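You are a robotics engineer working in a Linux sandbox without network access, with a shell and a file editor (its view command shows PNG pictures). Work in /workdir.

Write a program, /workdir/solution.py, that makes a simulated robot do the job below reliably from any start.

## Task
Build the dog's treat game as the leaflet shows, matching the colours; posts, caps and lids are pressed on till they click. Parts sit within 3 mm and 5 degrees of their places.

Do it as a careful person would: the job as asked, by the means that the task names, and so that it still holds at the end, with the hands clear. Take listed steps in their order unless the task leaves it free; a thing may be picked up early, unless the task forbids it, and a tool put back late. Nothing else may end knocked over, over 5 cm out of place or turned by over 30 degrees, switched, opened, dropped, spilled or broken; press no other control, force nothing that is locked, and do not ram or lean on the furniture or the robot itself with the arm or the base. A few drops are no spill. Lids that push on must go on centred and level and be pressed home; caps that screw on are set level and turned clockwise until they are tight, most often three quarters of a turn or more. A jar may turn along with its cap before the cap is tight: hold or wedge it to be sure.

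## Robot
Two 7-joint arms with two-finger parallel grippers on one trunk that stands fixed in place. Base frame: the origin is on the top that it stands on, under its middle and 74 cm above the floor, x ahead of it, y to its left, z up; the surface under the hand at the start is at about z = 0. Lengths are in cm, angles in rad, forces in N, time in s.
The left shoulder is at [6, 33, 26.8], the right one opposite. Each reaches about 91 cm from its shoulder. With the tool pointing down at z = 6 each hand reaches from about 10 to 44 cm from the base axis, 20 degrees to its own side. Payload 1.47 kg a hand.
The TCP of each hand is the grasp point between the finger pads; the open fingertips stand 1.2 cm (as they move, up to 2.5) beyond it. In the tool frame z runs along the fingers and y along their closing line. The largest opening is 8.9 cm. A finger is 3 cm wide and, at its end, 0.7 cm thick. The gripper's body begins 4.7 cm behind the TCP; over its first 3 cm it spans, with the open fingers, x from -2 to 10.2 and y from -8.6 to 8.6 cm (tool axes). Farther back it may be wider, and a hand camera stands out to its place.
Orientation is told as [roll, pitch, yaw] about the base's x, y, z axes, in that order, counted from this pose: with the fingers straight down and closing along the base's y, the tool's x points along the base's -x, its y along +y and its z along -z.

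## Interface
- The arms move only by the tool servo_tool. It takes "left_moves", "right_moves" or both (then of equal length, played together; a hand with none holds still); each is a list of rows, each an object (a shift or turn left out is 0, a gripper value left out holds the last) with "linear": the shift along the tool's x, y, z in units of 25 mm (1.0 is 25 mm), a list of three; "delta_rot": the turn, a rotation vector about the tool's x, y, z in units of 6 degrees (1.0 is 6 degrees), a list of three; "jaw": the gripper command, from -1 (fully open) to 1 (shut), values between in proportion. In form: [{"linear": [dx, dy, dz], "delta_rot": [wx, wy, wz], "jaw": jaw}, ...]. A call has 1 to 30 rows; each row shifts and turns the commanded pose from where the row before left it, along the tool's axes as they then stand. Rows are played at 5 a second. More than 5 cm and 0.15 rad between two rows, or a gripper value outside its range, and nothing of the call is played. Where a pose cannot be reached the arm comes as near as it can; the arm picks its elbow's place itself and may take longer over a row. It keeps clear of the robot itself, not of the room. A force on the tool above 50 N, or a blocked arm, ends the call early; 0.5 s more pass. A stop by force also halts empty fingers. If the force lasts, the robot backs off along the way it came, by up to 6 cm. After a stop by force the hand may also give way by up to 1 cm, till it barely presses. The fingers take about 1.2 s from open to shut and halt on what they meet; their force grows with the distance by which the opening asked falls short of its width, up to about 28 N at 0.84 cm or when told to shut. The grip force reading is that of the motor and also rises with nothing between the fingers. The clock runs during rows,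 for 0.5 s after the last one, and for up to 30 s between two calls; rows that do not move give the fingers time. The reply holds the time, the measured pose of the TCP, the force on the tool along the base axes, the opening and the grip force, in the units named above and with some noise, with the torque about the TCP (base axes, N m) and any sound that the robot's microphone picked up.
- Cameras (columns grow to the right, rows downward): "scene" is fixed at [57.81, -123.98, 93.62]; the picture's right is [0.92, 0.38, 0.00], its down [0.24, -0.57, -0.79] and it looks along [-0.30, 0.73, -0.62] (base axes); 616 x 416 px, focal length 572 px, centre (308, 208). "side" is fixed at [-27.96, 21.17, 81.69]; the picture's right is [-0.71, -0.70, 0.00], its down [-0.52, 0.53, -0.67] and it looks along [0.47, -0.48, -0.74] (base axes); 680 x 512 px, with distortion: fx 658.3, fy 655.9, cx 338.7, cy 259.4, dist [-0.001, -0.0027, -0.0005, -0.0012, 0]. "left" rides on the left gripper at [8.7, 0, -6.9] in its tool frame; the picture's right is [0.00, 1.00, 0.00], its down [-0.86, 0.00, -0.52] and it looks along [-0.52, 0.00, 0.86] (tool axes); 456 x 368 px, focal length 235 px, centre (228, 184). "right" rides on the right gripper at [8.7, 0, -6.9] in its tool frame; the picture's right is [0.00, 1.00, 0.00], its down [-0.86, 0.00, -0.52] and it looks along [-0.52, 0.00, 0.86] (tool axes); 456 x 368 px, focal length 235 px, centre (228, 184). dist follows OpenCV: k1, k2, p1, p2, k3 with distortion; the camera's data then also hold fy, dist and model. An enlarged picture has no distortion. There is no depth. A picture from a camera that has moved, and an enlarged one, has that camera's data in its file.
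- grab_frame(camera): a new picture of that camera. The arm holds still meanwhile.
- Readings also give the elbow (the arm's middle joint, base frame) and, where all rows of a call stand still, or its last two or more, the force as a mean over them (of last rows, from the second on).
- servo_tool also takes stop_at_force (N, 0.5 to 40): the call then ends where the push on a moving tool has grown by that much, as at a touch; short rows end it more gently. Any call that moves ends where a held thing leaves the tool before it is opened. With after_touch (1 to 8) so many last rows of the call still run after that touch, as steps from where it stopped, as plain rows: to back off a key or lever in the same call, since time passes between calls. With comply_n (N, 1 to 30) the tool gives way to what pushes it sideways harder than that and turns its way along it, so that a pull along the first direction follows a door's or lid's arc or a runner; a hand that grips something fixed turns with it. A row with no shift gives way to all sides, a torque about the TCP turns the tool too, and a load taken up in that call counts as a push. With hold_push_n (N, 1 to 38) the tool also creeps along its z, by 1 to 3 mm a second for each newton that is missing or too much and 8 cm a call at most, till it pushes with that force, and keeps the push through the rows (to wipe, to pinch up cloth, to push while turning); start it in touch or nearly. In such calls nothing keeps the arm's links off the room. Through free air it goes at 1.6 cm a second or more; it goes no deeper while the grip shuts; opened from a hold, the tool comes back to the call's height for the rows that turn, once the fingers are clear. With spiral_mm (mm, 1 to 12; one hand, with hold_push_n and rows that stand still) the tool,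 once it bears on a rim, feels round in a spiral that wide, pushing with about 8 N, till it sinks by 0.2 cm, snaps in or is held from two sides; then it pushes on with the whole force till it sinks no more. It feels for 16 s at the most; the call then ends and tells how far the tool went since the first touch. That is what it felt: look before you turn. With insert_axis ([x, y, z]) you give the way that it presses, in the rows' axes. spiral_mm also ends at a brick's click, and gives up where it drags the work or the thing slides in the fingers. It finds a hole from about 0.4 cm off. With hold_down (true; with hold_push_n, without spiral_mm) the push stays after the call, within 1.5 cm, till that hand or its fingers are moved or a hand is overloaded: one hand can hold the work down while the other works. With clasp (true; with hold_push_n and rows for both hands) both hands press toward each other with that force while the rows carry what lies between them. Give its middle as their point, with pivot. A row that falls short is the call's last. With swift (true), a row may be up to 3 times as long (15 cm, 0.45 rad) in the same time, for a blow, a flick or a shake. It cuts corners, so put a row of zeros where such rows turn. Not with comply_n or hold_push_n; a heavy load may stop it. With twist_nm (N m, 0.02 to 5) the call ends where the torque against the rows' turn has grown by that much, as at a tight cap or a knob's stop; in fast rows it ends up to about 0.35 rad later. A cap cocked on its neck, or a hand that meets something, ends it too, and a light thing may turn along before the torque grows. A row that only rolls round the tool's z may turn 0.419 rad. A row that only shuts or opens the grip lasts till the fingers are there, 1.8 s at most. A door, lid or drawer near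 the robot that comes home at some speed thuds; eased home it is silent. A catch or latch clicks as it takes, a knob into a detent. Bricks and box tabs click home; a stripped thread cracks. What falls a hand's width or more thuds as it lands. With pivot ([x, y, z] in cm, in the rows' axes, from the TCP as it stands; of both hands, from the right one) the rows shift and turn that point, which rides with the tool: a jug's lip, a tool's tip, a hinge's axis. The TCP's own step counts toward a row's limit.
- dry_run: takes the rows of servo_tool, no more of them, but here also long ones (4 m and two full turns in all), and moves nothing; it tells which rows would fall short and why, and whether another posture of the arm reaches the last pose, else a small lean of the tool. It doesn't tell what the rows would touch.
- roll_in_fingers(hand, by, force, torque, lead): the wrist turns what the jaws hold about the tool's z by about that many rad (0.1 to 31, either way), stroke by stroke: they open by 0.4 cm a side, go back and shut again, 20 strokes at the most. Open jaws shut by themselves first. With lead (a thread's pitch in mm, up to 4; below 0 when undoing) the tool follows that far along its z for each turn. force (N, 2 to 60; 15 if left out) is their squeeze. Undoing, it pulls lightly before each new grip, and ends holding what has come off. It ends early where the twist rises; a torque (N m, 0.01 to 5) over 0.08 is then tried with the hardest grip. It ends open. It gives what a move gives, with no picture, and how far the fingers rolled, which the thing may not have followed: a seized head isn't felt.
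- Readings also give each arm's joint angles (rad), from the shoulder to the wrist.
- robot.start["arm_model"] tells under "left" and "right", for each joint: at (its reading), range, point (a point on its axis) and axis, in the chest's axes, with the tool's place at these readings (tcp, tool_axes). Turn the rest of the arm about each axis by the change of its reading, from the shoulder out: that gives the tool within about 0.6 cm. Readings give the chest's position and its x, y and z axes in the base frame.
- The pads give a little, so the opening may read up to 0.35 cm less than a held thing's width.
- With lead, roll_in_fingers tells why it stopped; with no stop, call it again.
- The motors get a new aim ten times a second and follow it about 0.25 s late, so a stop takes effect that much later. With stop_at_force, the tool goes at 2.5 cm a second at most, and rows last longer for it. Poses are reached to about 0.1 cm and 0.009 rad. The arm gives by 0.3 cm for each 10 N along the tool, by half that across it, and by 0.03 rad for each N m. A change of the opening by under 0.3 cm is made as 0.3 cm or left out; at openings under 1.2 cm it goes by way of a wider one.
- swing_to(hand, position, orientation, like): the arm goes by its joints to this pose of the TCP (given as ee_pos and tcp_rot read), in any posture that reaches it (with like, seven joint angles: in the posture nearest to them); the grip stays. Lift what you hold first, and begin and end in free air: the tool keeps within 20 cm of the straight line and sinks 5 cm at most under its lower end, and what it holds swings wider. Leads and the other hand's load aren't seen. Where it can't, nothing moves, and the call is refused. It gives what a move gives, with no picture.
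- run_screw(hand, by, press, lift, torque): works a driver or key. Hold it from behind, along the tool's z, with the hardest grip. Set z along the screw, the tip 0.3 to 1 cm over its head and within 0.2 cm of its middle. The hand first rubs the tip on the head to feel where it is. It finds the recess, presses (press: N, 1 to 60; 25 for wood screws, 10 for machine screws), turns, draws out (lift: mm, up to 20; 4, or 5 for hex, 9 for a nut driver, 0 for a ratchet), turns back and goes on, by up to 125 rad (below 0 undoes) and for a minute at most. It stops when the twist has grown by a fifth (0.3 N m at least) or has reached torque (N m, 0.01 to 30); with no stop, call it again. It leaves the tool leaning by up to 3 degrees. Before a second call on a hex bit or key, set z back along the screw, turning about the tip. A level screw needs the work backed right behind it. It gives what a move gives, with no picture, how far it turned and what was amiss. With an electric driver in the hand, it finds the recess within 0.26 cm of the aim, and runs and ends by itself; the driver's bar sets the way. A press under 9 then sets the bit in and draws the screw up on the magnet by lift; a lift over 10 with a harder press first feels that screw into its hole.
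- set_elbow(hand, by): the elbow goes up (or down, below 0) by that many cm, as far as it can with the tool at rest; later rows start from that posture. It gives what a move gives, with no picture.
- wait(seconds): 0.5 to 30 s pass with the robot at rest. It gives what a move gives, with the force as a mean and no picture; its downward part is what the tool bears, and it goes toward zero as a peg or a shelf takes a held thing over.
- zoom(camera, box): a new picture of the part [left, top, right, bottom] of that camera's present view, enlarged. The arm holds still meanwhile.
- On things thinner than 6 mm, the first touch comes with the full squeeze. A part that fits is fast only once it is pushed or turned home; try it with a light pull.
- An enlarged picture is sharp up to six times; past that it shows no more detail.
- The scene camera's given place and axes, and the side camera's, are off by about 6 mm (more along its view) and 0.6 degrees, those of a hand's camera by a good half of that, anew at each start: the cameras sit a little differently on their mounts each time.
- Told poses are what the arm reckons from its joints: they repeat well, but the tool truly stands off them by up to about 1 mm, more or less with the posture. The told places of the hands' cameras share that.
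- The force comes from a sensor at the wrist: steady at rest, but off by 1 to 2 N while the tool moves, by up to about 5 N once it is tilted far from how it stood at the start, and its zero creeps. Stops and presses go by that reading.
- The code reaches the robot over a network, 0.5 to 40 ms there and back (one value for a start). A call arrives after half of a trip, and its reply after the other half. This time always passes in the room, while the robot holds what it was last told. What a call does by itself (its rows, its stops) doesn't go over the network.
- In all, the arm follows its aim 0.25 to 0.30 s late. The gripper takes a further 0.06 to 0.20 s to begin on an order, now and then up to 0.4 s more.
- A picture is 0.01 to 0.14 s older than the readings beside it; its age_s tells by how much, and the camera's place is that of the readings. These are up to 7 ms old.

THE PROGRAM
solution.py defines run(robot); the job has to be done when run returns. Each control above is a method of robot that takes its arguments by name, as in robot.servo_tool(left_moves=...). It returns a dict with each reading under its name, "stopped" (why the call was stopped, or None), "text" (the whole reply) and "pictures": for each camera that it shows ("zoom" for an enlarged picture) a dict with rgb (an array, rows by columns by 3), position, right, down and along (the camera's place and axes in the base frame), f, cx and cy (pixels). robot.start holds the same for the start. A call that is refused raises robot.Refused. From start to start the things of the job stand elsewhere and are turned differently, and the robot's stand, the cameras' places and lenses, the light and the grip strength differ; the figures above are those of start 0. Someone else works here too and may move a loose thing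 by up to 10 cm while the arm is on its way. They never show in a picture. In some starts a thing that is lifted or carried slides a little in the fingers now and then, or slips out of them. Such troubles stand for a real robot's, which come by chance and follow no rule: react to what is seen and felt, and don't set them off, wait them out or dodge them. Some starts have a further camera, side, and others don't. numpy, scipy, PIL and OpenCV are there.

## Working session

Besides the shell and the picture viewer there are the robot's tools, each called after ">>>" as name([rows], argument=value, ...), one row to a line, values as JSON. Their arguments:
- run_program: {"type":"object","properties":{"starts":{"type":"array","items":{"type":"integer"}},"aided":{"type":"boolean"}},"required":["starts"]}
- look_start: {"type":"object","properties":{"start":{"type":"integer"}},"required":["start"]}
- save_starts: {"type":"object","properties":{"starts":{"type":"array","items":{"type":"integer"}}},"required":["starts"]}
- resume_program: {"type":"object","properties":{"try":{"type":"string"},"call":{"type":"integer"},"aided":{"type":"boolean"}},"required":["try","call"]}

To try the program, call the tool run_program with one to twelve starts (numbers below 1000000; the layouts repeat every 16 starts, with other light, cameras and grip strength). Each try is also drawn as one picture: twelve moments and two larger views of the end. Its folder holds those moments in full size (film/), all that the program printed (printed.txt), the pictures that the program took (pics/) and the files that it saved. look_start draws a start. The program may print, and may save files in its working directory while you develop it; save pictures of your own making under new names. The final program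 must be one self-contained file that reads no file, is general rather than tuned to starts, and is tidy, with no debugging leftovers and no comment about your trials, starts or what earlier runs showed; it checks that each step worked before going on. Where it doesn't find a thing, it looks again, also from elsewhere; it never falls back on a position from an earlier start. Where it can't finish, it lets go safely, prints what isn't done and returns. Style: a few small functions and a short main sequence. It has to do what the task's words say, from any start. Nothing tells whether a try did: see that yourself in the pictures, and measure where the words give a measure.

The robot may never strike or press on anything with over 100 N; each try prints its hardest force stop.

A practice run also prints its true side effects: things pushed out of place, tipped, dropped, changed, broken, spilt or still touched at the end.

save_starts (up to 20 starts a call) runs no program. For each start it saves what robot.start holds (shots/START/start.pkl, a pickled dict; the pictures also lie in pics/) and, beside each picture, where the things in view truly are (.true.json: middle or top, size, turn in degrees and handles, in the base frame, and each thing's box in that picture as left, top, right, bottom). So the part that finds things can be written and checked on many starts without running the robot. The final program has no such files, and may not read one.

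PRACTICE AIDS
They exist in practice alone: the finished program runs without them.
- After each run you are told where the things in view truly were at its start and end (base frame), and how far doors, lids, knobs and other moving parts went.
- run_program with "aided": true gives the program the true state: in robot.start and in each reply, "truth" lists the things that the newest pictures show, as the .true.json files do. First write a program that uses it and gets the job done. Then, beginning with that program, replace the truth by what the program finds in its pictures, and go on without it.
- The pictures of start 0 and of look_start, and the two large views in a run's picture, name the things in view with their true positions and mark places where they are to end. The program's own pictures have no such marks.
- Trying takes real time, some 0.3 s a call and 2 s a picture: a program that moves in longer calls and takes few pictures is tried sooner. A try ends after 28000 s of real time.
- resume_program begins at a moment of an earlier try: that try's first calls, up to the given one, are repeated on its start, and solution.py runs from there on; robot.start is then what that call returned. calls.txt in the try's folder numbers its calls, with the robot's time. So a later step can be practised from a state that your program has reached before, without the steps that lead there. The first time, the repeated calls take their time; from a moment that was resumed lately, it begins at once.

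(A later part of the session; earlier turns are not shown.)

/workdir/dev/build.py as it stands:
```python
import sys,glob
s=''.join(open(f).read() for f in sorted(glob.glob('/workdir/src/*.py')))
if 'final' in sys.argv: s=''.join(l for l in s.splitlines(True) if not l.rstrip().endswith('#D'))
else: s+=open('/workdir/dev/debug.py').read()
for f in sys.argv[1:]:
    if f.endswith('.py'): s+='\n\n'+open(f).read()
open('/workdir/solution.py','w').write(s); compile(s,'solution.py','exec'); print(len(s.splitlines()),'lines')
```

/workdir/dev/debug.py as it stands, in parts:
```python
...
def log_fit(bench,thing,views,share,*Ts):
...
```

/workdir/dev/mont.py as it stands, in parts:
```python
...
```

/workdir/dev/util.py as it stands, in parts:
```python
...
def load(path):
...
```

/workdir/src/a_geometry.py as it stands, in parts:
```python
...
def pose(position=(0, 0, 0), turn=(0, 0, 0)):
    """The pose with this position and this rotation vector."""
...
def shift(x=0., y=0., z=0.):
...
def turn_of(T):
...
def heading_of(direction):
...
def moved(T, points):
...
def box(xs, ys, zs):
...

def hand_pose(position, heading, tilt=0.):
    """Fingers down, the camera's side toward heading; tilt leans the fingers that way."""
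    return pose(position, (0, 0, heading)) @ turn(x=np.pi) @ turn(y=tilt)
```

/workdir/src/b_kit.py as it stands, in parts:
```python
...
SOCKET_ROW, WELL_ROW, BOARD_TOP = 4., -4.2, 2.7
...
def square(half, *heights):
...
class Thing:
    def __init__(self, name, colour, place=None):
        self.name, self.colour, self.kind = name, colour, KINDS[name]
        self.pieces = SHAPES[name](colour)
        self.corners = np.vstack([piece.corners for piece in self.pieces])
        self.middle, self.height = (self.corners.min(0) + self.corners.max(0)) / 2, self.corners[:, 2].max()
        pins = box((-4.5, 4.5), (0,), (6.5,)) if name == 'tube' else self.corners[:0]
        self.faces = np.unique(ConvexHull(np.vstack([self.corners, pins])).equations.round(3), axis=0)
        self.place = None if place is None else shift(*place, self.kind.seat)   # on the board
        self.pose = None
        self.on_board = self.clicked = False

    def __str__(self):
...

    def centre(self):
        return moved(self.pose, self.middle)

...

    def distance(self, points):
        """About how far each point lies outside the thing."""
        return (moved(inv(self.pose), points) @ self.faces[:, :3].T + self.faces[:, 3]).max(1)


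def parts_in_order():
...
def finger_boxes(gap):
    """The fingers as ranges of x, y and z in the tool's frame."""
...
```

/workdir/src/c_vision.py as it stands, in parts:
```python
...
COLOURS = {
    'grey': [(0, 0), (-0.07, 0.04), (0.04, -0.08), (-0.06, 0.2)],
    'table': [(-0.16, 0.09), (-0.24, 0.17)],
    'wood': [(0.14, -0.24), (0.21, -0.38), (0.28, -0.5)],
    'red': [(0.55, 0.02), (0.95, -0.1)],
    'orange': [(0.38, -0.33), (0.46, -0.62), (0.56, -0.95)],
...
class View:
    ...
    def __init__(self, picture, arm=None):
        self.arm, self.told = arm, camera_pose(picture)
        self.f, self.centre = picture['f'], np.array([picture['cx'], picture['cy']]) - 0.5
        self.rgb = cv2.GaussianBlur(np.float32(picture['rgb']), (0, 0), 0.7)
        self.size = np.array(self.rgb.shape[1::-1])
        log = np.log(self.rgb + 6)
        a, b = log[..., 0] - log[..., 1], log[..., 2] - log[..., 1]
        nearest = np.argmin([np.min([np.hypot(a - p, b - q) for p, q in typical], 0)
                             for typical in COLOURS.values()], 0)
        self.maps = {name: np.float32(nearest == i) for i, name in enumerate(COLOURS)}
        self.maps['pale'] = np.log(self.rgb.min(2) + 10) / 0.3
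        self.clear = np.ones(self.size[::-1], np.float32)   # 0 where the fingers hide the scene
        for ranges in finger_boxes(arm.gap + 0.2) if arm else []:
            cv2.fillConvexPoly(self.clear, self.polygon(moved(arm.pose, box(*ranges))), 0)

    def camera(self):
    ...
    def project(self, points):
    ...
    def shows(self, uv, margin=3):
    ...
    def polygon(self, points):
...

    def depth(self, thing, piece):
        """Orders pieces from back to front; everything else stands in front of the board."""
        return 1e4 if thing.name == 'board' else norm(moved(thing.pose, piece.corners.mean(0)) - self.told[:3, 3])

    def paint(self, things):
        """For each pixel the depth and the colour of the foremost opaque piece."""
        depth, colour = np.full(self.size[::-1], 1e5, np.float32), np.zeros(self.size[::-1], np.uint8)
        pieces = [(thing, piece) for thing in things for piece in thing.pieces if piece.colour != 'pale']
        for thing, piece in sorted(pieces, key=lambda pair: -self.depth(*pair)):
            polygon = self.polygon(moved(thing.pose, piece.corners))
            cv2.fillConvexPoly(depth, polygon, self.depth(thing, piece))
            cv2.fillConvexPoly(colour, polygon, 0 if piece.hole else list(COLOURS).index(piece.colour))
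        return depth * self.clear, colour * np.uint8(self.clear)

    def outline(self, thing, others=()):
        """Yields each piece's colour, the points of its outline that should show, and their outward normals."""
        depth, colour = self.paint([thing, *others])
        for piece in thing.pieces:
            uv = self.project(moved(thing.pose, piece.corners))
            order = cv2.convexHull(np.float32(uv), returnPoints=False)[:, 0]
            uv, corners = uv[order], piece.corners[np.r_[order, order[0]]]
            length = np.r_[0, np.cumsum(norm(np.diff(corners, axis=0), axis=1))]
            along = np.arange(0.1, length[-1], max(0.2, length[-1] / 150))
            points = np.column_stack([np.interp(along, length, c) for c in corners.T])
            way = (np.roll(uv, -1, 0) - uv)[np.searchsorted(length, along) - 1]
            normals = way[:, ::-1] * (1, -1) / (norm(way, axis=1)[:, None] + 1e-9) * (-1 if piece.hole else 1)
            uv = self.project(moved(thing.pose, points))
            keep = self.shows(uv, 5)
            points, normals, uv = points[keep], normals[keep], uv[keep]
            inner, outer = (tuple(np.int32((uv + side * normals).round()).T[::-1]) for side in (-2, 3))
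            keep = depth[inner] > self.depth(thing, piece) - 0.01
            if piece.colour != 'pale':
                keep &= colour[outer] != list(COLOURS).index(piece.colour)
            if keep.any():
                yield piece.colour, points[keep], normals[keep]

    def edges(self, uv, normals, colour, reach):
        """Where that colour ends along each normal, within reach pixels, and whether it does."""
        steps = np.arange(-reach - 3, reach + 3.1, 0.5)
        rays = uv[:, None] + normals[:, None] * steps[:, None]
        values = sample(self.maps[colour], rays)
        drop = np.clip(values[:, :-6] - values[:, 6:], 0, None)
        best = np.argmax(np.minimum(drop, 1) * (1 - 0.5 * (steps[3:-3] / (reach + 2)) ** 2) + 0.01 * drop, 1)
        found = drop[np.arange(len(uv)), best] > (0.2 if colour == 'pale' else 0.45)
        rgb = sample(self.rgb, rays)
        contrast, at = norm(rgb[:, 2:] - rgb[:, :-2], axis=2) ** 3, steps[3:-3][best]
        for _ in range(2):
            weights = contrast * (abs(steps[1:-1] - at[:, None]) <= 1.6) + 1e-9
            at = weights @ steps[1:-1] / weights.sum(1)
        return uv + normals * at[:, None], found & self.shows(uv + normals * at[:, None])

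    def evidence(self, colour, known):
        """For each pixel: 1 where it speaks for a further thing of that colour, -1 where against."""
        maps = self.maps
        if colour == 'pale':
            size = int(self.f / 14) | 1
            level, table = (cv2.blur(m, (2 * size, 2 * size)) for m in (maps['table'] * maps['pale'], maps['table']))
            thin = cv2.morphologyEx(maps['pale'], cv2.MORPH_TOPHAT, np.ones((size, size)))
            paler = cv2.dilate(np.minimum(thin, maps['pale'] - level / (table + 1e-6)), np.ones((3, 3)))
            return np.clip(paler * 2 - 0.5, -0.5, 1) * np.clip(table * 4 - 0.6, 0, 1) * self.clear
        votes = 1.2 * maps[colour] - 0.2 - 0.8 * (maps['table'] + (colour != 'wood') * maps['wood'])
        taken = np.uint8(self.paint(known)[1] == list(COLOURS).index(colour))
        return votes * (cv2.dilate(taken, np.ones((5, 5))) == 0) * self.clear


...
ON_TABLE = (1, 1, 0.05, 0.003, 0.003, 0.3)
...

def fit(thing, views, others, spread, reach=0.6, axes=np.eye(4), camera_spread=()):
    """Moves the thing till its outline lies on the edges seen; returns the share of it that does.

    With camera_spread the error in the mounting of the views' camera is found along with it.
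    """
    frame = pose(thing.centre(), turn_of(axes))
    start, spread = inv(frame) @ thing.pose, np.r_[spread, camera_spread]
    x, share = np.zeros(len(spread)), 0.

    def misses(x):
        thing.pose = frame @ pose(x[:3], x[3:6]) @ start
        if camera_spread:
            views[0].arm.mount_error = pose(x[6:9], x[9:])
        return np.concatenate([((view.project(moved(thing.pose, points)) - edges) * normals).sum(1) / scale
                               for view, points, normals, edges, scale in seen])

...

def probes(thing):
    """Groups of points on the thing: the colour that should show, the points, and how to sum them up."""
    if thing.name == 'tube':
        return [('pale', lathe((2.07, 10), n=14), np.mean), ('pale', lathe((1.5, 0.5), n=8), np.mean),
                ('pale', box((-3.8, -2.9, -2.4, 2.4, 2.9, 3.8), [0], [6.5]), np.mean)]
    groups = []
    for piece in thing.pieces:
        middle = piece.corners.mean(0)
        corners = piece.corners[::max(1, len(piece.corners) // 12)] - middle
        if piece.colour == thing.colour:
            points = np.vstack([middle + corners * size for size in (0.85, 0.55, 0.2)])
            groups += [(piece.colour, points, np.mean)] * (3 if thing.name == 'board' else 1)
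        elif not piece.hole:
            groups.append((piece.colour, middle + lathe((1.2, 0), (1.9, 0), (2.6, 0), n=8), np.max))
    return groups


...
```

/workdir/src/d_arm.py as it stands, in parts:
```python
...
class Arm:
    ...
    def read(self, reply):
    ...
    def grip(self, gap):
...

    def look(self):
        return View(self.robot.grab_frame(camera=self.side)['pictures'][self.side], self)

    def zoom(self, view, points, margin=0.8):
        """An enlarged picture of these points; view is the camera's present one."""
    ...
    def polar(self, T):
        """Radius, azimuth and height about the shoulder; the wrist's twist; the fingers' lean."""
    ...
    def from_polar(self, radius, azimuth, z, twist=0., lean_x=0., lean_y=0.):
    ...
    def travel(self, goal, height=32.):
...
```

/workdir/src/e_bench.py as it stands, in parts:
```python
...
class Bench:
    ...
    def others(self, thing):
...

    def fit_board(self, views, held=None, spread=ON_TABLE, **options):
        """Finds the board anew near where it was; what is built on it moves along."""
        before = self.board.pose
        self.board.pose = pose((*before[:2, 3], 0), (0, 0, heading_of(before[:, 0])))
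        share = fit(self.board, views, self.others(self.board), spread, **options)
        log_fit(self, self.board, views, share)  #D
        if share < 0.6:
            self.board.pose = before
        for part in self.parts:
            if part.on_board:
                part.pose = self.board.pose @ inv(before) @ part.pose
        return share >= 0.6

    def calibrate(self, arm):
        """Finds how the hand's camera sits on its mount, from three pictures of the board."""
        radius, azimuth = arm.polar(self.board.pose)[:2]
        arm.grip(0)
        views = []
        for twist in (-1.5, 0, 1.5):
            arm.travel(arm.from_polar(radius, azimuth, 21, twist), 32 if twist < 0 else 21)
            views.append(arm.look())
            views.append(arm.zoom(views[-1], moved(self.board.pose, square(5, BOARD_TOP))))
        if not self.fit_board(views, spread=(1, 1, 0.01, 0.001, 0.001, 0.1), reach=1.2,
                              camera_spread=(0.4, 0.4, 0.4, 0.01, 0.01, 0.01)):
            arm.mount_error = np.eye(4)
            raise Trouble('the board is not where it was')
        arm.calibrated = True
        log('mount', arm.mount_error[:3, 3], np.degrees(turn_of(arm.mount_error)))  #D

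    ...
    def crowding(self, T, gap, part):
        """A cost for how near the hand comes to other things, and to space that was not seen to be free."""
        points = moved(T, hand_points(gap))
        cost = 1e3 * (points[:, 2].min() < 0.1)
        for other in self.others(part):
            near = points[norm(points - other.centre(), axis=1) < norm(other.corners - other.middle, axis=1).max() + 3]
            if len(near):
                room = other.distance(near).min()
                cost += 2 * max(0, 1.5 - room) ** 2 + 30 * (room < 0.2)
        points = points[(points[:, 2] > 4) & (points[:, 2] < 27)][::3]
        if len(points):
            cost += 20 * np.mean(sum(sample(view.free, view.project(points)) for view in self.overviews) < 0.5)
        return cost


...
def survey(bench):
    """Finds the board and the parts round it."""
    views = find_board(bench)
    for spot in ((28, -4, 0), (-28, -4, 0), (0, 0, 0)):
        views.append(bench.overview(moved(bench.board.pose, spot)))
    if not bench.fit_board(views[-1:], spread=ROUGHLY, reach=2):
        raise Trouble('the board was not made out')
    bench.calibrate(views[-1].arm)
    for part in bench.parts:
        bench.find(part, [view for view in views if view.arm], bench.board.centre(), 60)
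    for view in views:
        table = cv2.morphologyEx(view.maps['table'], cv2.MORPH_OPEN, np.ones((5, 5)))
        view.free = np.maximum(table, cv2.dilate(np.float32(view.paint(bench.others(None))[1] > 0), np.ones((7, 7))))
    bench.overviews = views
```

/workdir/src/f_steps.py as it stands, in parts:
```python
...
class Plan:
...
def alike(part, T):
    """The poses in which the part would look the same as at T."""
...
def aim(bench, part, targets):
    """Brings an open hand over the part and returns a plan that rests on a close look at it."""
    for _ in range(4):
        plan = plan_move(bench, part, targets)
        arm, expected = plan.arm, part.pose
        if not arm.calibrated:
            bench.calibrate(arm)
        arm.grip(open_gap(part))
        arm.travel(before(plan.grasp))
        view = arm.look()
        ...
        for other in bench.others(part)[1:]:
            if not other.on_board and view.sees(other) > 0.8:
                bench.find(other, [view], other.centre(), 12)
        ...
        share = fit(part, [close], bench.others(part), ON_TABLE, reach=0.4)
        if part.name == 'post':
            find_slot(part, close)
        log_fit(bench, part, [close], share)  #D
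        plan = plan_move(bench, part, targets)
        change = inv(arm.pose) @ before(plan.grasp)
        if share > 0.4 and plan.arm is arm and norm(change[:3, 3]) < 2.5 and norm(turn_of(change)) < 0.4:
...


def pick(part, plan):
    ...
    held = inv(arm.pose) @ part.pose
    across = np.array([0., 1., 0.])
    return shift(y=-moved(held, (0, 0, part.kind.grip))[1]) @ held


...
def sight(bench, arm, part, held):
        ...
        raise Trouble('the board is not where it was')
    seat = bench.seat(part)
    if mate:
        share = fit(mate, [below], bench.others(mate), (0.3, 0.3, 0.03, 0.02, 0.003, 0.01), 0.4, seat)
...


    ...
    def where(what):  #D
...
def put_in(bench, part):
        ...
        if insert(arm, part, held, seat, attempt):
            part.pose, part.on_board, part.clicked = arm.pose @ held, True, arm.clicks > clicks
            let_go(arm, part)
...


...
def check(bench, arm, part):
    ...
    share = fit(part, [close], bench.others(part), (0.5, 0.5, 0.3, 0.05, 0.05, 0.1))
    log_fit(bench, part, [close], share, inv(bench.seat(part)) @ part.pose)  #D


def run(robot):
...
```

>>> run_program(starts=[1,4])

```text
start 1: the program ran to its end; ended at 272 s after 167 calls; force stops 0; side effects: treat tube0 is still touched; picture: runs/011_start1/film.png
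truly, at the start (base frame, cm): treat game board middle [30.5, -23.7, 1.4], turned -73.0 degrees; green cup middle [28.2, -47.1, 2.3], turned 91.0 degrees; green cup middle [41.0, -48.0, 2.3], turned 95.0 degrees; green cup middle [41.3, -65.7, 2.3], turned 118.0 degrees; treat tube middle [15.3, -50.3, 5.0], turned -53.0 degrees; treat tube middle [15.8, -61.8, 5.0], turned -63.0 degrees; red post middle [9.2, 11.3, 6.0], turned -66.0 degrees; red post cap middle [25.6, 14.7, 1.0], turned -115.0 degrees; yellow post middle [22.2, 8.5, 6.0], turned -125.0 degrees; yellow post cap middle [29.5, 4.0, 1.0], turned -86.0 degrees; blue post middle [22.5, 2.6, 6.0], turned -61.0 degrees; blue post cap middle [28.0, -3.0, 1.0], turned -90.0 degrees; orange lid middle [43.2, -1.9, 0.8], turned 94.0 degrees; orange lid middle [32.9, 12.1, 0.8], turned 86.0 degrees
truly, at the end (base frame, cm): treat game board middle [30.3, -23.7, 1.4], turned -73.0 degrees; green cup middle [28.2, -47.1, 2.3], turned 91.0 degrees; green cup middle [41.0, -48.0, 2.3], turned 95.0 degrees; green cup middle [41.3, -65.7, 2.3], turned 118.0 degrees; treat tube middle [35.6, -27.3, 19.1], turned -73.0 degrees; treat tube middle [32.7, -17.9, 9.1], turned 107.0 degrees; red post middle [31.3, -13.4, 6.9], turned -73.0 degrees; red post cap middle [25.6, 14.7, 1.0], turned -115.0 degrees; yellow post middle [34.1, -22.6, 6.9], turned -73.0 degrees; yellow post cap middle [29.5, 4.0, 1.0], turned -86.0 degrees; blue post middle [37.0, -31.7, 6.9], turned -73.0 degrees; blue post cap middle [28.0, -3.0, 1.0], turned -90.0 degrees; orange lid middle [43.2, -1.9, 0.8], turned 94.0 degrees; orange lid middle [32.9, 12.1, 0.8], turned 86.0 degrees; leaflet middle [56.4, -38.9, 13.3], turned -91.0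 degrees
tube: the board is not where it was

start 4: the program ran to its end; ended at 106 s after 61 calls; force stops 0; side effects: red post is still touched; picture: runs/011_start4/film.png
truly, at the start (base frame, cm): treat game board middle [25.8, -26.7, 1.4], turned -81.0 degrees; green cup middle [37.3, -48.9, 2.3], turned 88.0 degrees; green cup middle [29.9, -55.5, 2.3], turned 114.0 degrees; green cup middle [24.7, -64.4, 2.3], turned 61.0 degrees; treat tube middle [17.4, -49.6, 5.0], turned -98.0 degrees; treat tube middle [14.2, -62.4, 5.0], turned -99.0 degrees; red post middle [12.4, 8.0, 6.0], turned -100.0 degrees; red post cap middle [17.8, 0.6, 1.0], turned -62.0 degrees; yellow post middle [10.2, -5.2, 6.0], turned -94.0 degrees; yellow post cap middle [16.3, -6.3, 1.0], turned -71.0 degrees; blue post middle [10.3, -10.4, 6.0], turned -86.0 degrees; blue post cap middle [34.3, -6.1, 1.0], turned -54.0 degrees; orange lid middle [27.3, 5.4, 0.8], turned 71.0 degrees; orange lid middle [39.3, 1.0, 0.8], turned 81.0 degrees; leaflet middle [57.6, -24.0, 13.3], turned -82.0 degrees
truly, at the end (base frame, cm): treat game board middle [25.8, -26.7, 1.4], turned -81.0 degrees; green cup middle [37.3, -48.9, 2.3], turned 88.0 degrees; green cup middle [29.9, -55.5, 2.3], turned 114.0 degrees; green cup middle [24.7, -64.4, 2.3], turned 61.0 degrees; treat tube middle [17.4, -49.6, 5.0], turned -98.0 degrees; treat tube middle [14.2, -62.4, 5.0], turned -99.0 degrees; red post middle [30.2, -17.3, 20.8], turned 87.0 degrees; red post cap middle [17.8, 0.6, 1.0], turned -62.0 degrees; yellow post middle [10.2, -5.2, 6.0], turned -94.0 degrees; yellow post cap middle [16.3, -6.3, 1.0], turned -71.0 degrees; blue post middle [10.3, -10.4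, 6.0], turned -86.0 degrees; blue post cap middle [34.3, -6.1, 1.0], turned -54.0 degrees; orange lid middle [27.3, 5.4, 0.8], turned 71.0 degrees; orange lid middle [39.3, 1.0, 0.8], turned 81.0 degrees; leaflet middle [57.6, -24.0, 13.3], turned -82.0 degrees
red post: the board is not where it was
```

```bash
cd /workdir && ls runs/011_start1 | head -50 | tr '\n' ' '; grep -v "^find" runs/011_start1/log.txt; tail -5 runs/011_start4/log.txt
```

```text
calls.txt film film.png fit001.jpg fit002.jpg fit003.jpg fit004.jpg fit005.jpg fit006.jpg fit007.jpg fit008.jpg fit009.jpg fit010.jpg fit011.jpg fit012.jpg fit013.jpg fit014.jpg fit015.jpg fit016.jpg fit017.jpg fit018.jpg fit019.jpg fit020.jpg fit021.jpg fit022.jpg fit023.jpg fit024.jpg fit025.jpg fit026.jpg log.txt moves.txt pics printed.txt solution.py board 0.70
fit#1 t=37.3 board 0.96 [ 30.12 -23.83   1.31] -72.86
fit#2 t=51.9 board 0.99 [ 30.42 -23.74   1.5 ] -72.58
mount [ 0.05 -0.23 -0.19] [-0.    0.05 -0.25]
===== red post
plan red post right 0.51 [44.23  1.5  11.51 -1.04 -0.    0.  ] [32.04  0.66 12.32  1.22 -0.   -0.01]
slot 6 110
fit#3 t=70.8 red post 0.96 [ 9.14 11.23  5.93] 113.79
plan red post right 0.26 [44.35  1.5  11.37 -1.08 -0.    0.  ] [32.04  0.66 12.32 -0.36 -0.   -0.  ]
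slot 56 14
fit#4 t=85.1 red post 0.96 [ 31.18 -13.49  20.57] 107.39 [-0.05 -0.03 11.39][-0.17  0.08 89.99] [ 0.01  0.03 11.44][-0.18  0.09 90.21]
fit#5 t=85.1 board 0.87 [ 30.36 -23.76   1.5 ] -72.61
over [-0.71  0.71  0.  ] [ 2.84 -2.06  5.62] [-4.27 -4.75 -0.07]
dipped [-0.71  0.71  0.  ] [ 0.4  -0.88 -3.85] [-4.44 -4.24 -0.02]
righted [-0.71  0.71  0.  ] [-1.36  1.22 -4.57] [ 0.04  0.28 -0.06]
lowered [-0.71  0.71  0.  ] [  0.96  -0.4  -17.06] [ 0.55 -0.24 -0.12]
   ! t=107.3 stopped in row 16 (right hand): the force on the tool changed by as much as was asked; the commanded pose now  ['heard: snap']
pressed 22 0.03 1
fit#6 t=108.5 board 0.97 [ 30.39 -23.85   1.54] -72.50
fit#7 t=108.5 red post 0.87 [ 31.37 -13.43   6.83] 107.41 [-0.02  0.14 -0.09][ -0.04  -0.85 179.91]
===== yellow post
plan yellow post right 1.06 [44.29  1.2  11.69 -0.26 -0.    0.  ] [30.03  0.35 12.39  1.52 -0.    0.  ]
slot 148 3
fit#8 t=116.3 yellow post 0.96 [22.1   8.49  6.03] 54.60
plan yellow post right 0.75 [44.53  1.2  11.47 -0.25 -0.    0.  ] [30.03  0.35 12.39  1.52  0.    0.  ]
slot 75 17
fit#9 t=131.2 yellow post 0.90 [ 34.05 -22.86  20.46] 108.11 [-0.13 -0.03 11.63][-0.34  0.1   0.71] [-0.11  0.03 11.52][-0.17  0.41 -0.04]
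fit#10 t=131.2 board 0.79 [ 30.35 -23.85   1.46] -72.48
over [-0.71  0.71  0.  ] [ 2.23 -1.27  5.43] [-4.4  -4.6   0.14]
dipped [-0.71  0.71  0.  ] [ 2.19 -1.82 -3.28] [-4.46 -4.6   0.13]
righted [-0.71  0.71  0.  ] [-1.35  0.91 -3.86] [ 0.05 -0.17 -0.04]
lowered [-0.71  0.71  0.  ] [  0.51   0.18 -17.51] [ 0.45 -0.    0.08]
   ! t=154.2 stopped in row 17 (right hand): the force on the tool changed by as much as was asked; the commanded pose now  ['heard: snap']
pressed 22 0.02 1
fit#11 t=155.4 board 0.99 [ 30.27 -23.83   1.45] -72.69
fit#12 t=155.4 yellow post 0.87 [ 34.04 -22.52   6.89] 107.06 [-0.27 -0.04  0.02][  2.07   0.83 179.73]
===== blue post
plan blue post right 0.38 [39.03  1.14 11.51  0.94 -0.   -0.  ] [30.9   0.04 12.32  0.26 -0.01 -0.01]
slot 2 82
fit#13 t=163.4 blue post 0.99 [22.47  2.45  5.97] 118.55
plan blue post right 0.28 [39.09  1.14 11.41 -0.64 -0.    0.  ] [30.91  0.04 12.32  0.26  0.   -0.  ]
plan blue post right 0.28 [39.09  1.14 11.41 -0.64 -0.    0.  ] [30.91  0.04 12.32  0.26  0.   -0.  ]
slot 6 129
fit#14 t=170.7 blue post 0.95 [22.41  2.48  5.93] 118.79
plan blue post right 0.28 [39.11  1.14 11.37 -0.64 -0.    0.  ] [30.9   0.04 12.32  0.26  0.01 -0.01]
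slot 59 16
fit#15 t=185.2 blue post 0.99 [ 36.86 -31.87  20.62] 107.33 [-0.04  0.08 11.49][-0.44  0.61 90.22] [-0.08  0.06 11.5 ][-0.22  0.33 89.88]
fit#16 t=185.2 board 0.94 [ 30.23 -23.85   1.39] -72.66
over [0.71 0.71 0.  ] [-3.23 -2.46  4.58] [-4.64  5.    0.17]
dipped [0.71 0.71 0.  ] [-1.   -1.5  -2.82] [-4.35  4.37  0.09]
righted [0.71 0.71 0.  ] [ 0.29  1.49 -2.49] [0.05 0.02 0.1 ]
lowered [0.71 0.71 0.  ] [ -0.26  -0.62 -16.81] [ 0.17 -0.21 -0.01]
   ! t=208.0 stopped in row 17 (right hand): the force on the tool changed by as much as was asked; the commanded pose now  ['heard: snap']
pressed 22 0.03 1
fit#17 t=209.2 board 0.97 [ 30.26 -23.81   1.45] -72.80
fit#18 t=209.2 blue post 0.90 [ 37.   -31.78   6.83] 107.13 [ 0.06  0.22 -0.06][ -0.44  -1.88 179.92]
===== tube
plan tube right 0.37 [30.45 -1.24 10.44  0.16 -0.   -0.  ] [30.56  0.51 14.32  1.36 -0.01  0.01]
fit#19 t=218.4 tube 0.74 [ 15.75 -61.87   5.02] 117.18
plan tube right 0.37 [30.47 -1.24 10.15  0.15 -0.   -0.  ] [30.56  0.51 14.32  1.36 -0.    0.  ]
fit#20 t=235.9 tube 0.74 [ 32.63 -18.24  18.96] -72.83 [-0.17 -0.09 10.15][  -0.09   -0.11 -179.84] [-0.09  0.07 10.13][   0.37   -0.68 -179.82]
fit#21 t=235.9 board 0.63 [ 30.28 -23.83   1.48] -72.75
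over [ 0.71 -0.71  0.  ] [-1.02  0.12  4.86] [-0.29  0.38 -0.09]
lowered [ 0.71 -0.71  0.  ] [ -0.6    0.75 -26.54] [ 0.45 -0.02 -0.09]
fit#22 t=246.3 board 0.75 [ 30.24 -23.83   1.43] -72.76
fit#23 t=246.3 tube 0.80 [ 32.61 -17.8    9.22] -72.88 [-0.37  0.01  0.04][-0.7   1.36 -0.11]
===== tube
plan tube right 0.43 [19.66 -1.08 10.14  0.15 -0.   -0.  ] [30.    0.19 14.33 -1.46 -0.01 -0.01]
fit#24 t=256.6 tube 0.73 [ 15.26 -50.34   4.99] 126.78
plan tube right 0.43 [19.65 -1.08 10.12  0.15 -0.   -0.  ] [30.    0.19 14.33 -1.46 -0.   -0.01]
fit#25 t=271.4 tube 0.82 [ 35.59 -27.3   19.17] 107.08 [ 0.02  0.01 10.  ][ -0.03   0.34 179.59] [ 0.03  0.07 10.08][  0.01   0.69 179.87]
fit#26 t=271.4 board 0.50 [ 30.25 -23.81   1.48] -73.19
fit#5 t=88.7 red post 0.97 [12.6   7.83  5.9 ] 68.90
plan red post right 1.25 [41.36  1.41 11.34  1.36 -0.   -0.  ] [28.8   0.58 12.34 -0.62 -0.   -0.  ]
slot 90 16
fit#6 t=105.4 red post 0.87 [ 30.13 -17.46  20.8 ] -99.36 [ 0.01  0.21 11.34][ -0.54  -0.36 -96.98] [-0.02  0.05 11.47][ -0.39  -0.11 -90.47]
fit#7 t=105.4 board 0.31 [ 25.52 -25.8    1.52] -92.28
```

```bash
cd /workdir && grep -v "^find" runs/011_start4/log.txt | head -9; python3 dev/mont.py dev/a.png 4 1 runs/011_start1/fit0{04,05,12,19,20,21,23,26}.jpg runs/011_start4/fit00{1,2,6,7}.jpg
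```

```text
board 0.67
fit#1 t=38.0 board 0.95 [ 25.95 -26.54   1.88] -81.06
fit#2 t=52.5 board 0.98 [ 25.8  -26.75   1.5 ] -92.27
mount [1.71 0.48 0.39] [ 0.26 -5.7   9.62]
===== red post
plan red post right 4.44 [52.9   1.33 13.38 -1.66  0.    0.  ] [28.88  0.58 12.33 -0.62 -0.04  0.04]
slot 109 3
fit#3 t=72.5 red post 0.97 [10.32  9.25  5.7 ] 69.01
plan red post right 1.20 [42.47  1.47 11.14 -1.84  0.    0.  ] [28.82  0.58 12.34 -0.62 -0.    0.01]
```

View /workdir/dev/a.png

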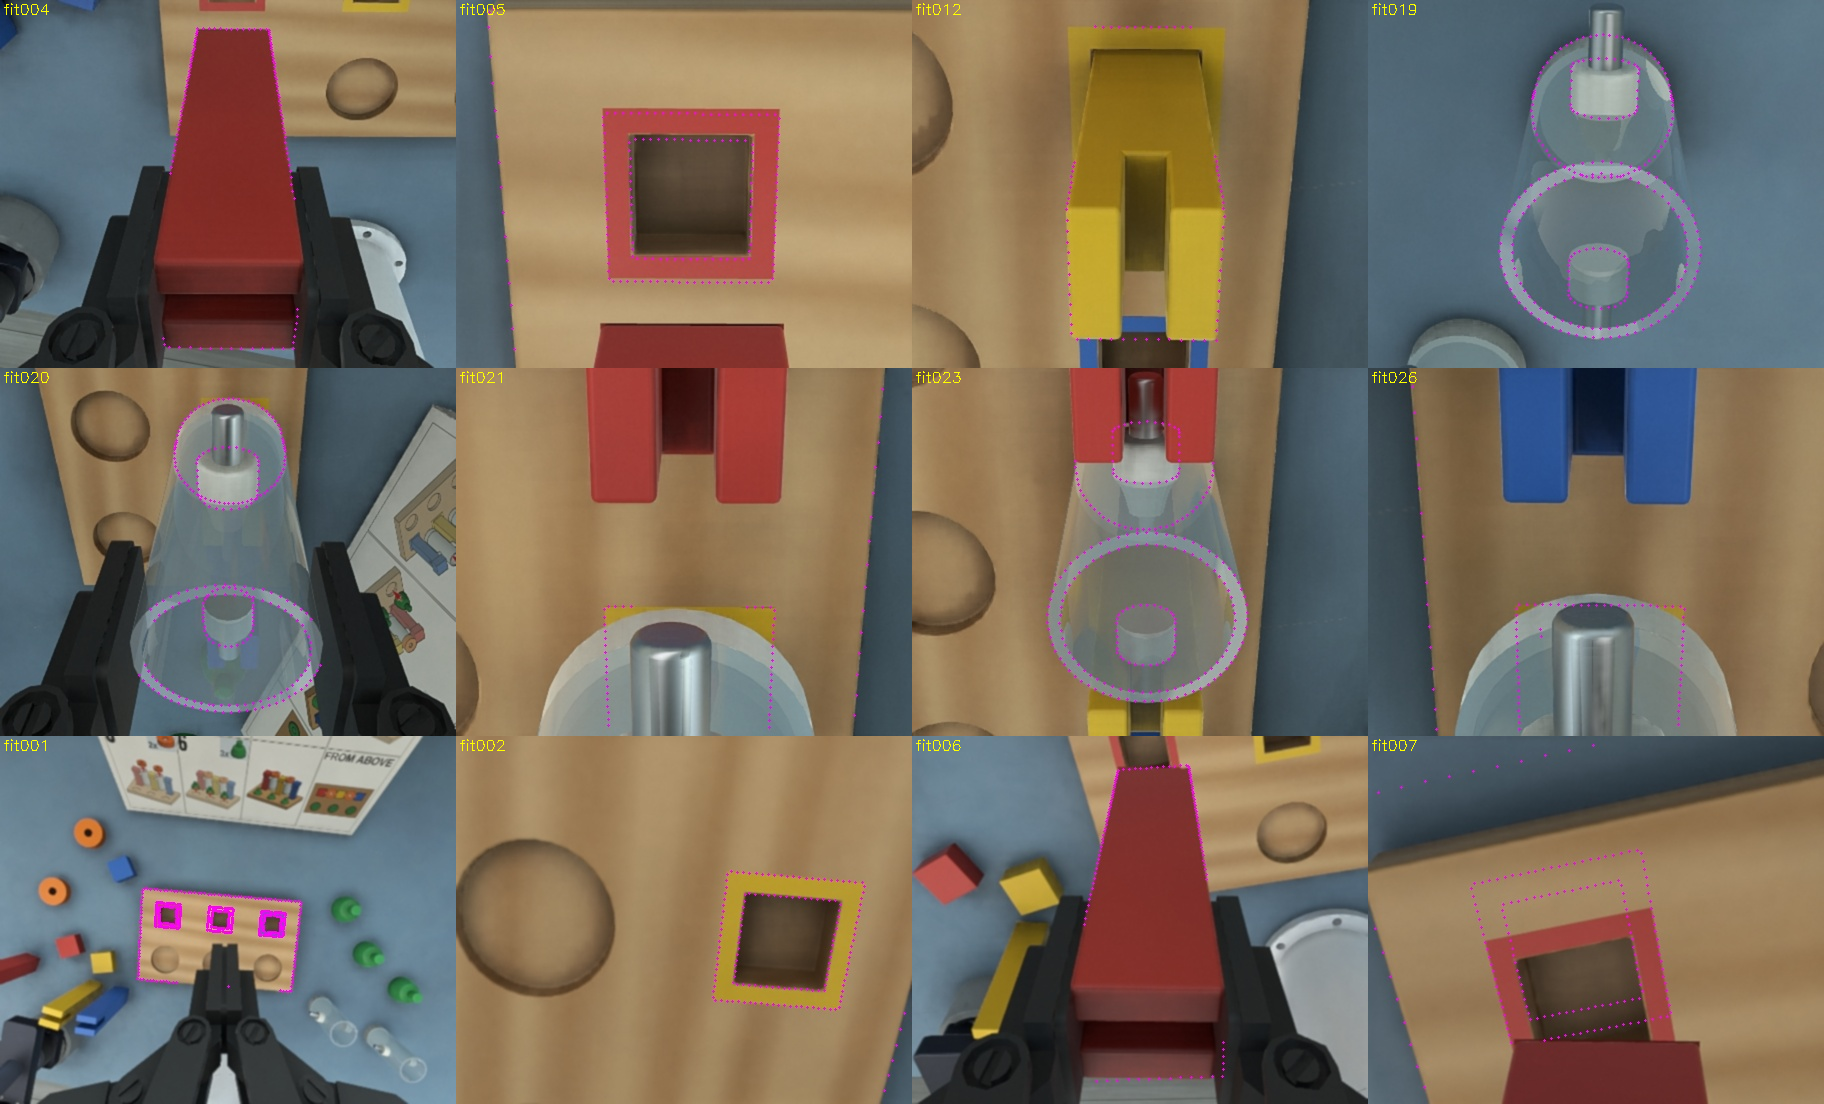

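```bash
cd /workdir && python3 - <<'E'
import json,glob,numpy as np
fs=sorted(f for f in glob.glob('runs/011_start1/pics/*.json') if 'true' not in f)
prev=None
for f in fs:
    d=json.load(open(f))
    if 'zoom' in f and prev and 'right' in prev[0].split('/')[-1]: print(f[-13:-5],np.round((np.array(d['position'])-prev[1]['position'])*10,1),np.round((np.array(d['along'])-prev[1]['along'])*1000,1),d['age_s'],end=' | ')
    prev=(f,d)
E
python3 - <<'E'
import re
s=open('/workdir/src/b_kit.py').read()
s=s.replace('''        self.faces = np.unique(ConvexHull(np.vstack([self.corners, pins])).equations.round(3), axis=0)
''','''        self.faces = faces_of(np.vstack([self.corners, pins]))
''')
s=s.replace('''
    def distance(self, points):
        """About how far each point lies outside the thing."""
        return (moved(inv(self.pose), points) @ self.faces[:, :3].T + self.faces[:, 3]).max(1)
''','''
    def hull(self):
        return self.faces @ inv(self.pose)
''')
open('/workdir/src/b_kit.py','w').write(s)
s=open('/workdir/src/a_geometry.py').read()
s=s.replace('''def hand_pose(''','''def faces_of(points):
    """The planes that bound the points' convex hull."""
    return np.unique(ConvexHull(points).equations.round(3), axis=0)


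def outside(faces, points):
    """How far each point lies outside each plane."""
    return points @ faces[:, :3].T + faces[:, 3]


def hides(faces, eye, points):
    """Whether that convex solid is in the way from the eye to each point."""
    a, b = outside(faces, eye), outside(faces, points)
    crossing = a / (a - b + 1e-12)
    return np.where(a >= b, crossing, 0).max(1) < np.minimum(np.where(a < b, crossing, 1).min(1), 1)


def hand_pose(''')
open('/workdir/src/a_geometry.py','w').write(s)
s=open('/workdir/src/c_vision.py').read()
s=s.replace('''        self.clear = np.ones(self.size[::-1], np.float32)   # 0 where the fingers hide the scene
        for ranges in finger_boxes(arm.gap + 0.2) if arm else []:
            cv2.fillConvexPoly(self.clear, self.polygon(moved(arm.pose, box(*ranges))), 0)
''','''        fingers = [moved(arm.pose, box(*ranges)) for ranges in finger_boxes(arm.gap + 0.2)] if arm else []
        self.fingers = [faces_of(corners) for corners in fingers]
        self.clear = np.ones(self.size[::-1], np.float32)   # 0 where the fingers hide the scene
        for corners in fingers:
            cv2.fillConvexPoly(self.clear, self.polygon(corners), 0)
''')
i,j=s.index('    def depth(self'),s.index('    def edges(self')
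s=s[:i]+'''    def paint(self, things):
        """For each pixel the number of the colour that these things should give it."""
        image, eye = np.zeros(self.size[::-1], np.uint8), self.told[:3, 3]
        for thing in sorted(things, key=lambda thing: (thing.name != 'board', -norm(thing.centre() - eye))):
            for piece in thing.pieces if thing.name != 'tube' else []:
                number = 0 if piece.hole else list(COLOURS).index(piece.colour)
                cv2.fillConvexPoly(image, self.polygon(moved(thing.pose, piece.corners)), number)
        return image

    def outline(self, thing, others):
        """Yields each piece's colour, the points of its outline that should show, and their outward normals."""
        painted = self.paint([thing, *others])
        solids = self.fingers + [other.hull() for other in others if norm(other.centre() - thing.centre()) < 30]
        for piece in thing.pieces:
            uv = self.project(moved(thing.pose, piece.corners))
            order = cv2.convexHull(np.float32(uv), returnPoints=False)[:, 0]
            uv, corners = uv[order], piece.corners[np.r_[order, order[0]]]
            length = np.r_[0, np.cumsum(norm(np.diff(corners, axis=0), axis=1))]
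            along = np.arange(0.1, length[-1], max(0.2, length[-1] / 150))
            points = np.column_stack([np.interp(along, length, c) for c in corners.T])
            way = (np.roll(uv, -1, 0) - uv)[np.searchsorted(length, along) - 1]
            normals = way[:, ::-1] * (1, -1) / (norm(way, axis=1)[:, None] + 1e-9) * (-1 if piece.hole else 1)
            placed = moved(thing.pose, points)
            uv = self.project(placed)
            keep = self.shows(uv, 5)
            for faces in solids:
                keep &= ~hides(faces, self.camera()[:3, 3], placed)
            if piece.colour != 'pale':
                beside = np.int32((uv + 3 * normals)[keep].round())
                keep[keep] = painted[beside[:, 1], beside[:, 0]] != list(COLOURS).index(piece.colour)
            if keep.any():
                yield piece.colour, points[keep], normals[keep]

'''+s[j:]
s=s.replace("self.paint(known)[1]","self.paint(known)")
i,j=s.index('def fit(thing'),s.index('def probes(')
s=s[:i]+'''def fit(thing, views, others, spread, reach=0.6, axes=np.eye(4), riders=(), camera_spread=()):
    """Moves the thing till its outline lies on the edges seen; returns the share of it that does.

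    The riders move along and count as a part of it. With camera_spread the error in the mounting
    of the views' camera is found too.
    """
    frame, spread = pose(thing.centre(), turn_of(axes)), np.r_[spread, camera_spread]
    group = {member: inv(frame) @ member.pose for member in (thing, *riders)}
    x, share = np.zeros(len(spread)), 0.

    def misses(x):
        for member, start in group.items():
            member.pose = frame @ pose(x[:3], x[3:6]) @ start
        if camera_spread:
            views[0].arm.mount_error = pose(x[6:9], x[9:])
        return np.concatenate([((view.project(moved(member.pose, points)) - edges) * normals).sum(1)
                               for view, member, points, normals, edges in seen]) / scales

    def residuals(x):
        miss, soft = misses(x), np.maximum(reach / 5, 0.4 / scales)
        tamed = np.sign(miss) * soft * np.sqrt(np.log1p((miss / soft) ** 2))
        return np.r_[tamed / np.maximum(0.015, 0.3 / scales) * np.sqrt(30 / len(miss)), x / spread]

    for reach in (reach, reach / 2, 0.2, 0.1):
        seen, scales, wanted = [], [], 0
        for view, member in product(views, group):
            scale = view.scale(member.centre())
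            rest = [other for other in (thing, *others) if other is not member]
            for colour, points, normals in view.outline(member, rest):
                uv = view.project(moved(member.pose, points))
                edges, found = view.edges(uv, normals, colour, max(2, round(reach * scale)))
                seen.append((view, member, points[found], normals[found], edges[found]))
                scales += [scale] * found.sum()
                wanted += len(points)
        if len(scales) < 12:
            return 0.
        scales = np.array(scales)
        x = least_squares(residuals, x, x_scale=spread, max_nfev=25, ftol=1e-4).x
        share = np.sum(abs(misses(x)) < np.maximum(0.06, 1.2 / scales)) / wanted
    return share


'''+s[j:]
open('/workdir/src/c_vision.py','w').write(s)
s=open('/workdir/src/e_bench.py').read()
i,j=s.index('    def fit_board('),s.index("        if not self.fit_board(views, spread")
s=s[:i]+'''    def shift_game(self, to):
        """Gives the board a new pose; what is built on it moves along."""
        change = to @ inv(self.board.pose)
        for thing in (self.board, *(part for part in self.parts if part.on_board)):
            thing.pose = change @ thing.pose

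    def fit_board(self, views, spread=ON_TABLE, **options):
        """Finds the board anew near where it was."""
        board = self.board
        before = pose((*board.pose[:2, 3], 0), (0, 0, heading_of(board.pose[:, 0])))
        self.shift_game(before)
        riders = [part for part in self.parts if part.on_board]
        share = fit(board, views, self.others(board), spread, riders=riders, **options)
        log_fit(self, board, views, share)  #D
        if share < 0.55:
            self.shift_game(before)
        return share >= 0.55

    def calibrate(self, arm):
        """Finds how the hand's camera sits on its mount, from pictures of the board."""
        arm.grip(0)
        views = []
        for x, twist in ((-8, -1.5), (8, -1.5), (0, 0), (8, 1.5), (-8, 1.5)):
            spot = self.board.pose @ shift(x, 2, BOARD_TOP)
            arm.travel(arm.from_polar(*arm.polar(spot)[:2], 21, twist), 21 if views else 32)
            views.append(arm.look())
            views.append(arm.zoom(views[-1], moved(spot, square(5, 0))))
'''+s[j:]
s=s.replace("room = other.distance(near).min()","room = outside(other.hull(), near).max(1).min()").replace("view.paint(bench.others(None))[1]","view.paint(bench.others(None))")
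open('/workdir/src/e_bench.py','w').write(s)
E
```

```text
031_zoom [0.  0.  0.1] [0.6 0.2 0. ] 0.117 | 034_zoom [ 0.  -0.1  0. ] [-0.1  0.1  0. ] 0.122 | 038_zoom [0.1 0.  0.1] [-0.1  0.   0. ] 0.103 | 045_zoom [ 0.1 -0.1  0.3] [ 0.5  1.1 -0.5] 0.121 | 056_zoom [0.  0.1 0.1] [ 0.2  0.3 -0.1] 0.119 | 073_zoom [ 0.   0.  -0.2] [-0.5 -0.1  0.3] 0.115 | 082_zoom [ 0.2 -0.5  0. ] [ 0.2  0.5 -0.4] 0.116 | 093_zoom [0. 0. 0.] [0.1 0.  0. ] 0.103 | 109_zoom [ 0.1  0.  -0.1] [-0.5 -0.1  0. ] 0.116 | 117_zoom [ 0.   0.1 -0.1] [ 0.2  0.6 -0.3] 0.124 | 124_zoom [-0.1 -0.1  0.4] [ 0.7  0.7 -0.6] 0.102 | 134_zoom [-0.1  0.   0. ] [-0.1 -0.2  0.1] 0.12 | 150_zoom [ 0.1 -0.1 -0.3] [-0.8  0.1  0.4] 0.124 | 158_zoom [0.  0.2 0.9] [-0.1 -1.2 -0.6] 0.128 | 169_zoom [-0.1  0.  -0.1] [-0.1 -0.2  0.1] 0.099 | 177_zoom [ 0.2  0.1 -0.1] [-0.3 -0.2  0. ] 0.116 | 185_zoom [0.  0.1 0.3] [ 0.  -1.3 -0.7] 0.13 | 195_zoom [0.  0.  0.4] [ 1.2  0.4 -0.1] 0.106 | 
```

```bash
cd /workdir && python3 - <<'E'
def sub(f,*pairs):
    s=open(f).read()
    for a,b in pairs:
        assert a in s,(f,a)
        s=s.replace(a,b)
    open(f,'w').write(s)
sub('src/b_kit.py',('''        self.pose = None
        self.on_board = self.clicked = False
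''','''        self.local = self.base = None   # once it is built in, its base is the board and it moves with that
        self.clicked = False
'''),('''    def centre(self):''','''    @property
    def pose(self):
        return self.base.pose @ self.local if self.base else self.local

    @pose.setter
    def pose(self, T):
        self.local = inv(self.base.pose) @ T if self.base else T

    def centre(self):'''))
sub('src/c_vision.py',('''    group = {member: inv(frame) @ member.pose for member in (thing, *riders)}
    x, share = np.zeros(len(spread)), 0.
''','''    start, x, share = inv(frame) @ thing.pose, np.zeros(len(spread)), 0.
'''),('''        for member, start in group.items():
            member.pose = frame @ pose(x[:3], x[3:6]) @ start
''','''        thing.pose = frame @ pose(x[:3], x[3:6]) @ start
'''),("product(views, group)","product(views, (thing, *riders))"))
s=open('src/e_bench.py').read()
i,j=s.index('    def shift_game('),s.index("    def calibrate(")
s=s[:i]+'''    def fit_board(self, views, spread=ON_TABLE, **options):
        """Finds the board anew near where it was, with the posts and caps that are fast on it."""
        board = self.board
        board.pose = before = pose((*board.pose[:2, 3], 0), (0, 0, heading_of(board.pose[:, 0])))
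        riders = [part for part in self.parts if part.clicked and part.name != 'lid']
        share = fit(board, views, self.others(board), spread, riders=riders, **options)
        log_fit(self, board, views, share)  #D
        if share < 0.55:
            board.pose = before
        return share >= 0.55

'''+s[j:]
open('src/e_bench.py','w').write(s)
sub('src/d_arm.py',('''    def look(self):
''','''    def look(self):
        self.read(self.robot.wait(seconds=0.6))
'''))
sub('src/f_steps.py',("not other.on_board and","not other.base and"),
("part.pose, part.on_board, part.clicked = arm.pose @ held, True, arm.clicks > clicks","part.base, part.clicked = bench.board, arm.clicks > clicks\n            part.pose = arm.pose @ held"),
('''    log_fit(bench, part, [close], share, inv(bench.seat(part)) @ part.pose)  #D
''','''    log_fit(bench, part, [close], share, inv(bench.seat(part)) @ part.pose)  #D
    part.pose = min(alike(part, bench.seat(part)), key=lambda T: norm(T - part.pose))
'''),
('''    seat = bench.seat(part)
    if mate:''','''    if part.name == 'post':
        fit(bench.board, [below], bench.others(bench.board), (0.2, 0.2, 0.01, 0.001, 0.001, 0.001), 0.2)
        log_fit(bench, bench.board, [below], 0.)  #D
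    seat = bench.seat(part)
    if mate:'''),
("    across = np.array([0., 1., 0.])\n",""))
E
python3 dev/build.py
```

```text
987 lines
```

>>> run_program(starts=[1,4])

```text
start 1: the program ran to its end; ended at 717 s after 466 calls; force stops 0; side effects: none; picture: runs/012_start1/film.png
truly, at the start (base frame, cm): treat game board middle [30.5, -23.7, 1.4], turned -73.0 degrees; green cup middle [28.2, -47.1, 2.3], turned 91.0 degrees; green cup middle [41.0, -48.0, 2.3], turned 95.0 degrees; green cup middle [41.3, -65.7, 2.3], turned 118.0 degrees; treat tube middle [15.3, -50.3, 5.0], turned -53.0 degrees; treat tube middle [15.8, -61.8, 5.0], turned -63.0 degrees; red post middle [9.2, 11.3, 6.0], turned -66.0 degrees; red post cap middle [25.6, 14.7, 1.0], turned -115.0 degrees; yellow post middle [22.2, 8.5, 6.0], turned -125.0 degrees; yellow post cap middle [29.5, 4.0, 1.0], turned -86.0 degrees; blue post middle [22.5, 2.6, 6.0], turned -61.0 degrees; blue post cap middle [28.0, -3.0, 1.0], turned -90.0 degrees; orange lid middle [43.2, -1.9, 0.8], turned 94.0 degrees; orange lid middle [32.9, 12.1, 0.8], turned 86.0 degrees
truly, at the end (base frame, cm): treat game board middle [30.5, -23.7, 1.4], turned -72.0 degrees; green cup middle [26.5, -25.0, 4.2], turned -55.0 degrees; green cup middle [23.6, -15.8, 4.2], turned -39.0 degrees; green cup middle [29.3, -34.2, 4.2], turned 28.0 degrees; treat tube middle [35.8, -27.1, 9.1], turned -72.0 degrees; treat tube middle [32.9, -17.8, 9.1], turned 108.0 degrees; red post middle [31.4, -13.4, 6.9], turned -72.0 degrees; red post cap middle [31.4, -13.4, 12.7], turned -162.0 degrees; yellow post middle [34.3, -22.5, 6.9], turned -73.0 degrees; yellow post cap middle [34.3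, -22.5, 12.7], turned -73.0 degrees; blue post middle [37.2, -31.7, 6.9], turned -72.0 degrees; blue post cap middle [37.2, -31.7, 12.7], turned 108.0 degrees; orange lid middle [32.9, -17.8, 13.8], turned 170.0 degrees; orange lid middle [35.8, -27.1, 13.8], turned -46.0 degrees

start 4: the program ran to its end; ended at 694 s after 459 calls; force stops 0; side effects: hiding cup2 is still touched; picture: runs/012_start4/film.png
truly, at the start (base frame, cm): treat game board middle [25.8, -26.7, 1.4], turned -81.0 degrees; green cup middle [37.3, -48.9, 2.3], turned 88.0 degrees; green cup middle [29.9, -55.5, 2.3], turned 114.0 degrees; green cup middle [24.7, -64.4, 2.3], turned 61.0 degrees; treat tube middle [17.4, -49.6, 5.0], turned -98.0 degrees; treat tube middle [14.2, -62.4, 5.0], turned -99.0 degrees; red post middle [12.4, 8.0, 6.0], turned -100.0 degrees; red post cap middle [17.8, 0.6, 1.0], turned -62.0 degrees; yellow post middle [10.2, -5.2, 6.0], turned -94.0 degrees; yellow post cap middle [16.3, -6.3, 1.0], turned -71.0 degrees; blue post middle [10.3, -10.4, 6.0], turned -86.0 degrees; blue post cap middle [34.3, -6.1, 1.0], turned -54.0 degrees; orange lid middle [27.3, 5.4, 0.8], turned 71.0 degrees; orange lid middle [39.3, 1.0, 0.8], turned 81.0 degrees; leaflet middle [57.6, -24.0, 13.3], turned -82.0 degrees
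truly, at the end (base frame, cm): treat game board middle [25.9, -26.8, 1.4], turned -81.0 degrees; green cup middle [20.1, -17.9, 4.2], turned -83.0 degrees; green cup middle [21.8, -27.5, 4.2], turned -46.0 degrees; green cup middle [23.4, -37.0, 6.9], turned -20.0 degrees; treat tube middle [30.7, -30.8, 9.1], turned -81.0 degrees; treat tube middle [29.1, -21.5, 9.1], turned 99.0 degrees; red post middle [28.3, -16.7, 6.9], turned 99.0 degrees; red post cap middle [28.3, -16.7, 12.7], turned -81.0 degrees; yellow post middle [29.9, -26.1, 6.9], turned -81.0 degrees; yellow post cap middle [29.9, -26.1, 12.8], turned -81.0 degrees; blue post middle [31.4, -35.6, 6.9], turned 99.0 degrees; blue post cap middle [31.4, -35.6, 12.7], turned -171.0 degrees; orange lid middle [29.1, -21.5, 13.8], turned 112.0 degrees; orange lid middle [30.7, -30.8, 13.8], turned -49.0 degrees; leaflet middle [57.6, -24.0, 13.3], turned -82.0 degrees
green cup: the right hand fell short of its aim
```

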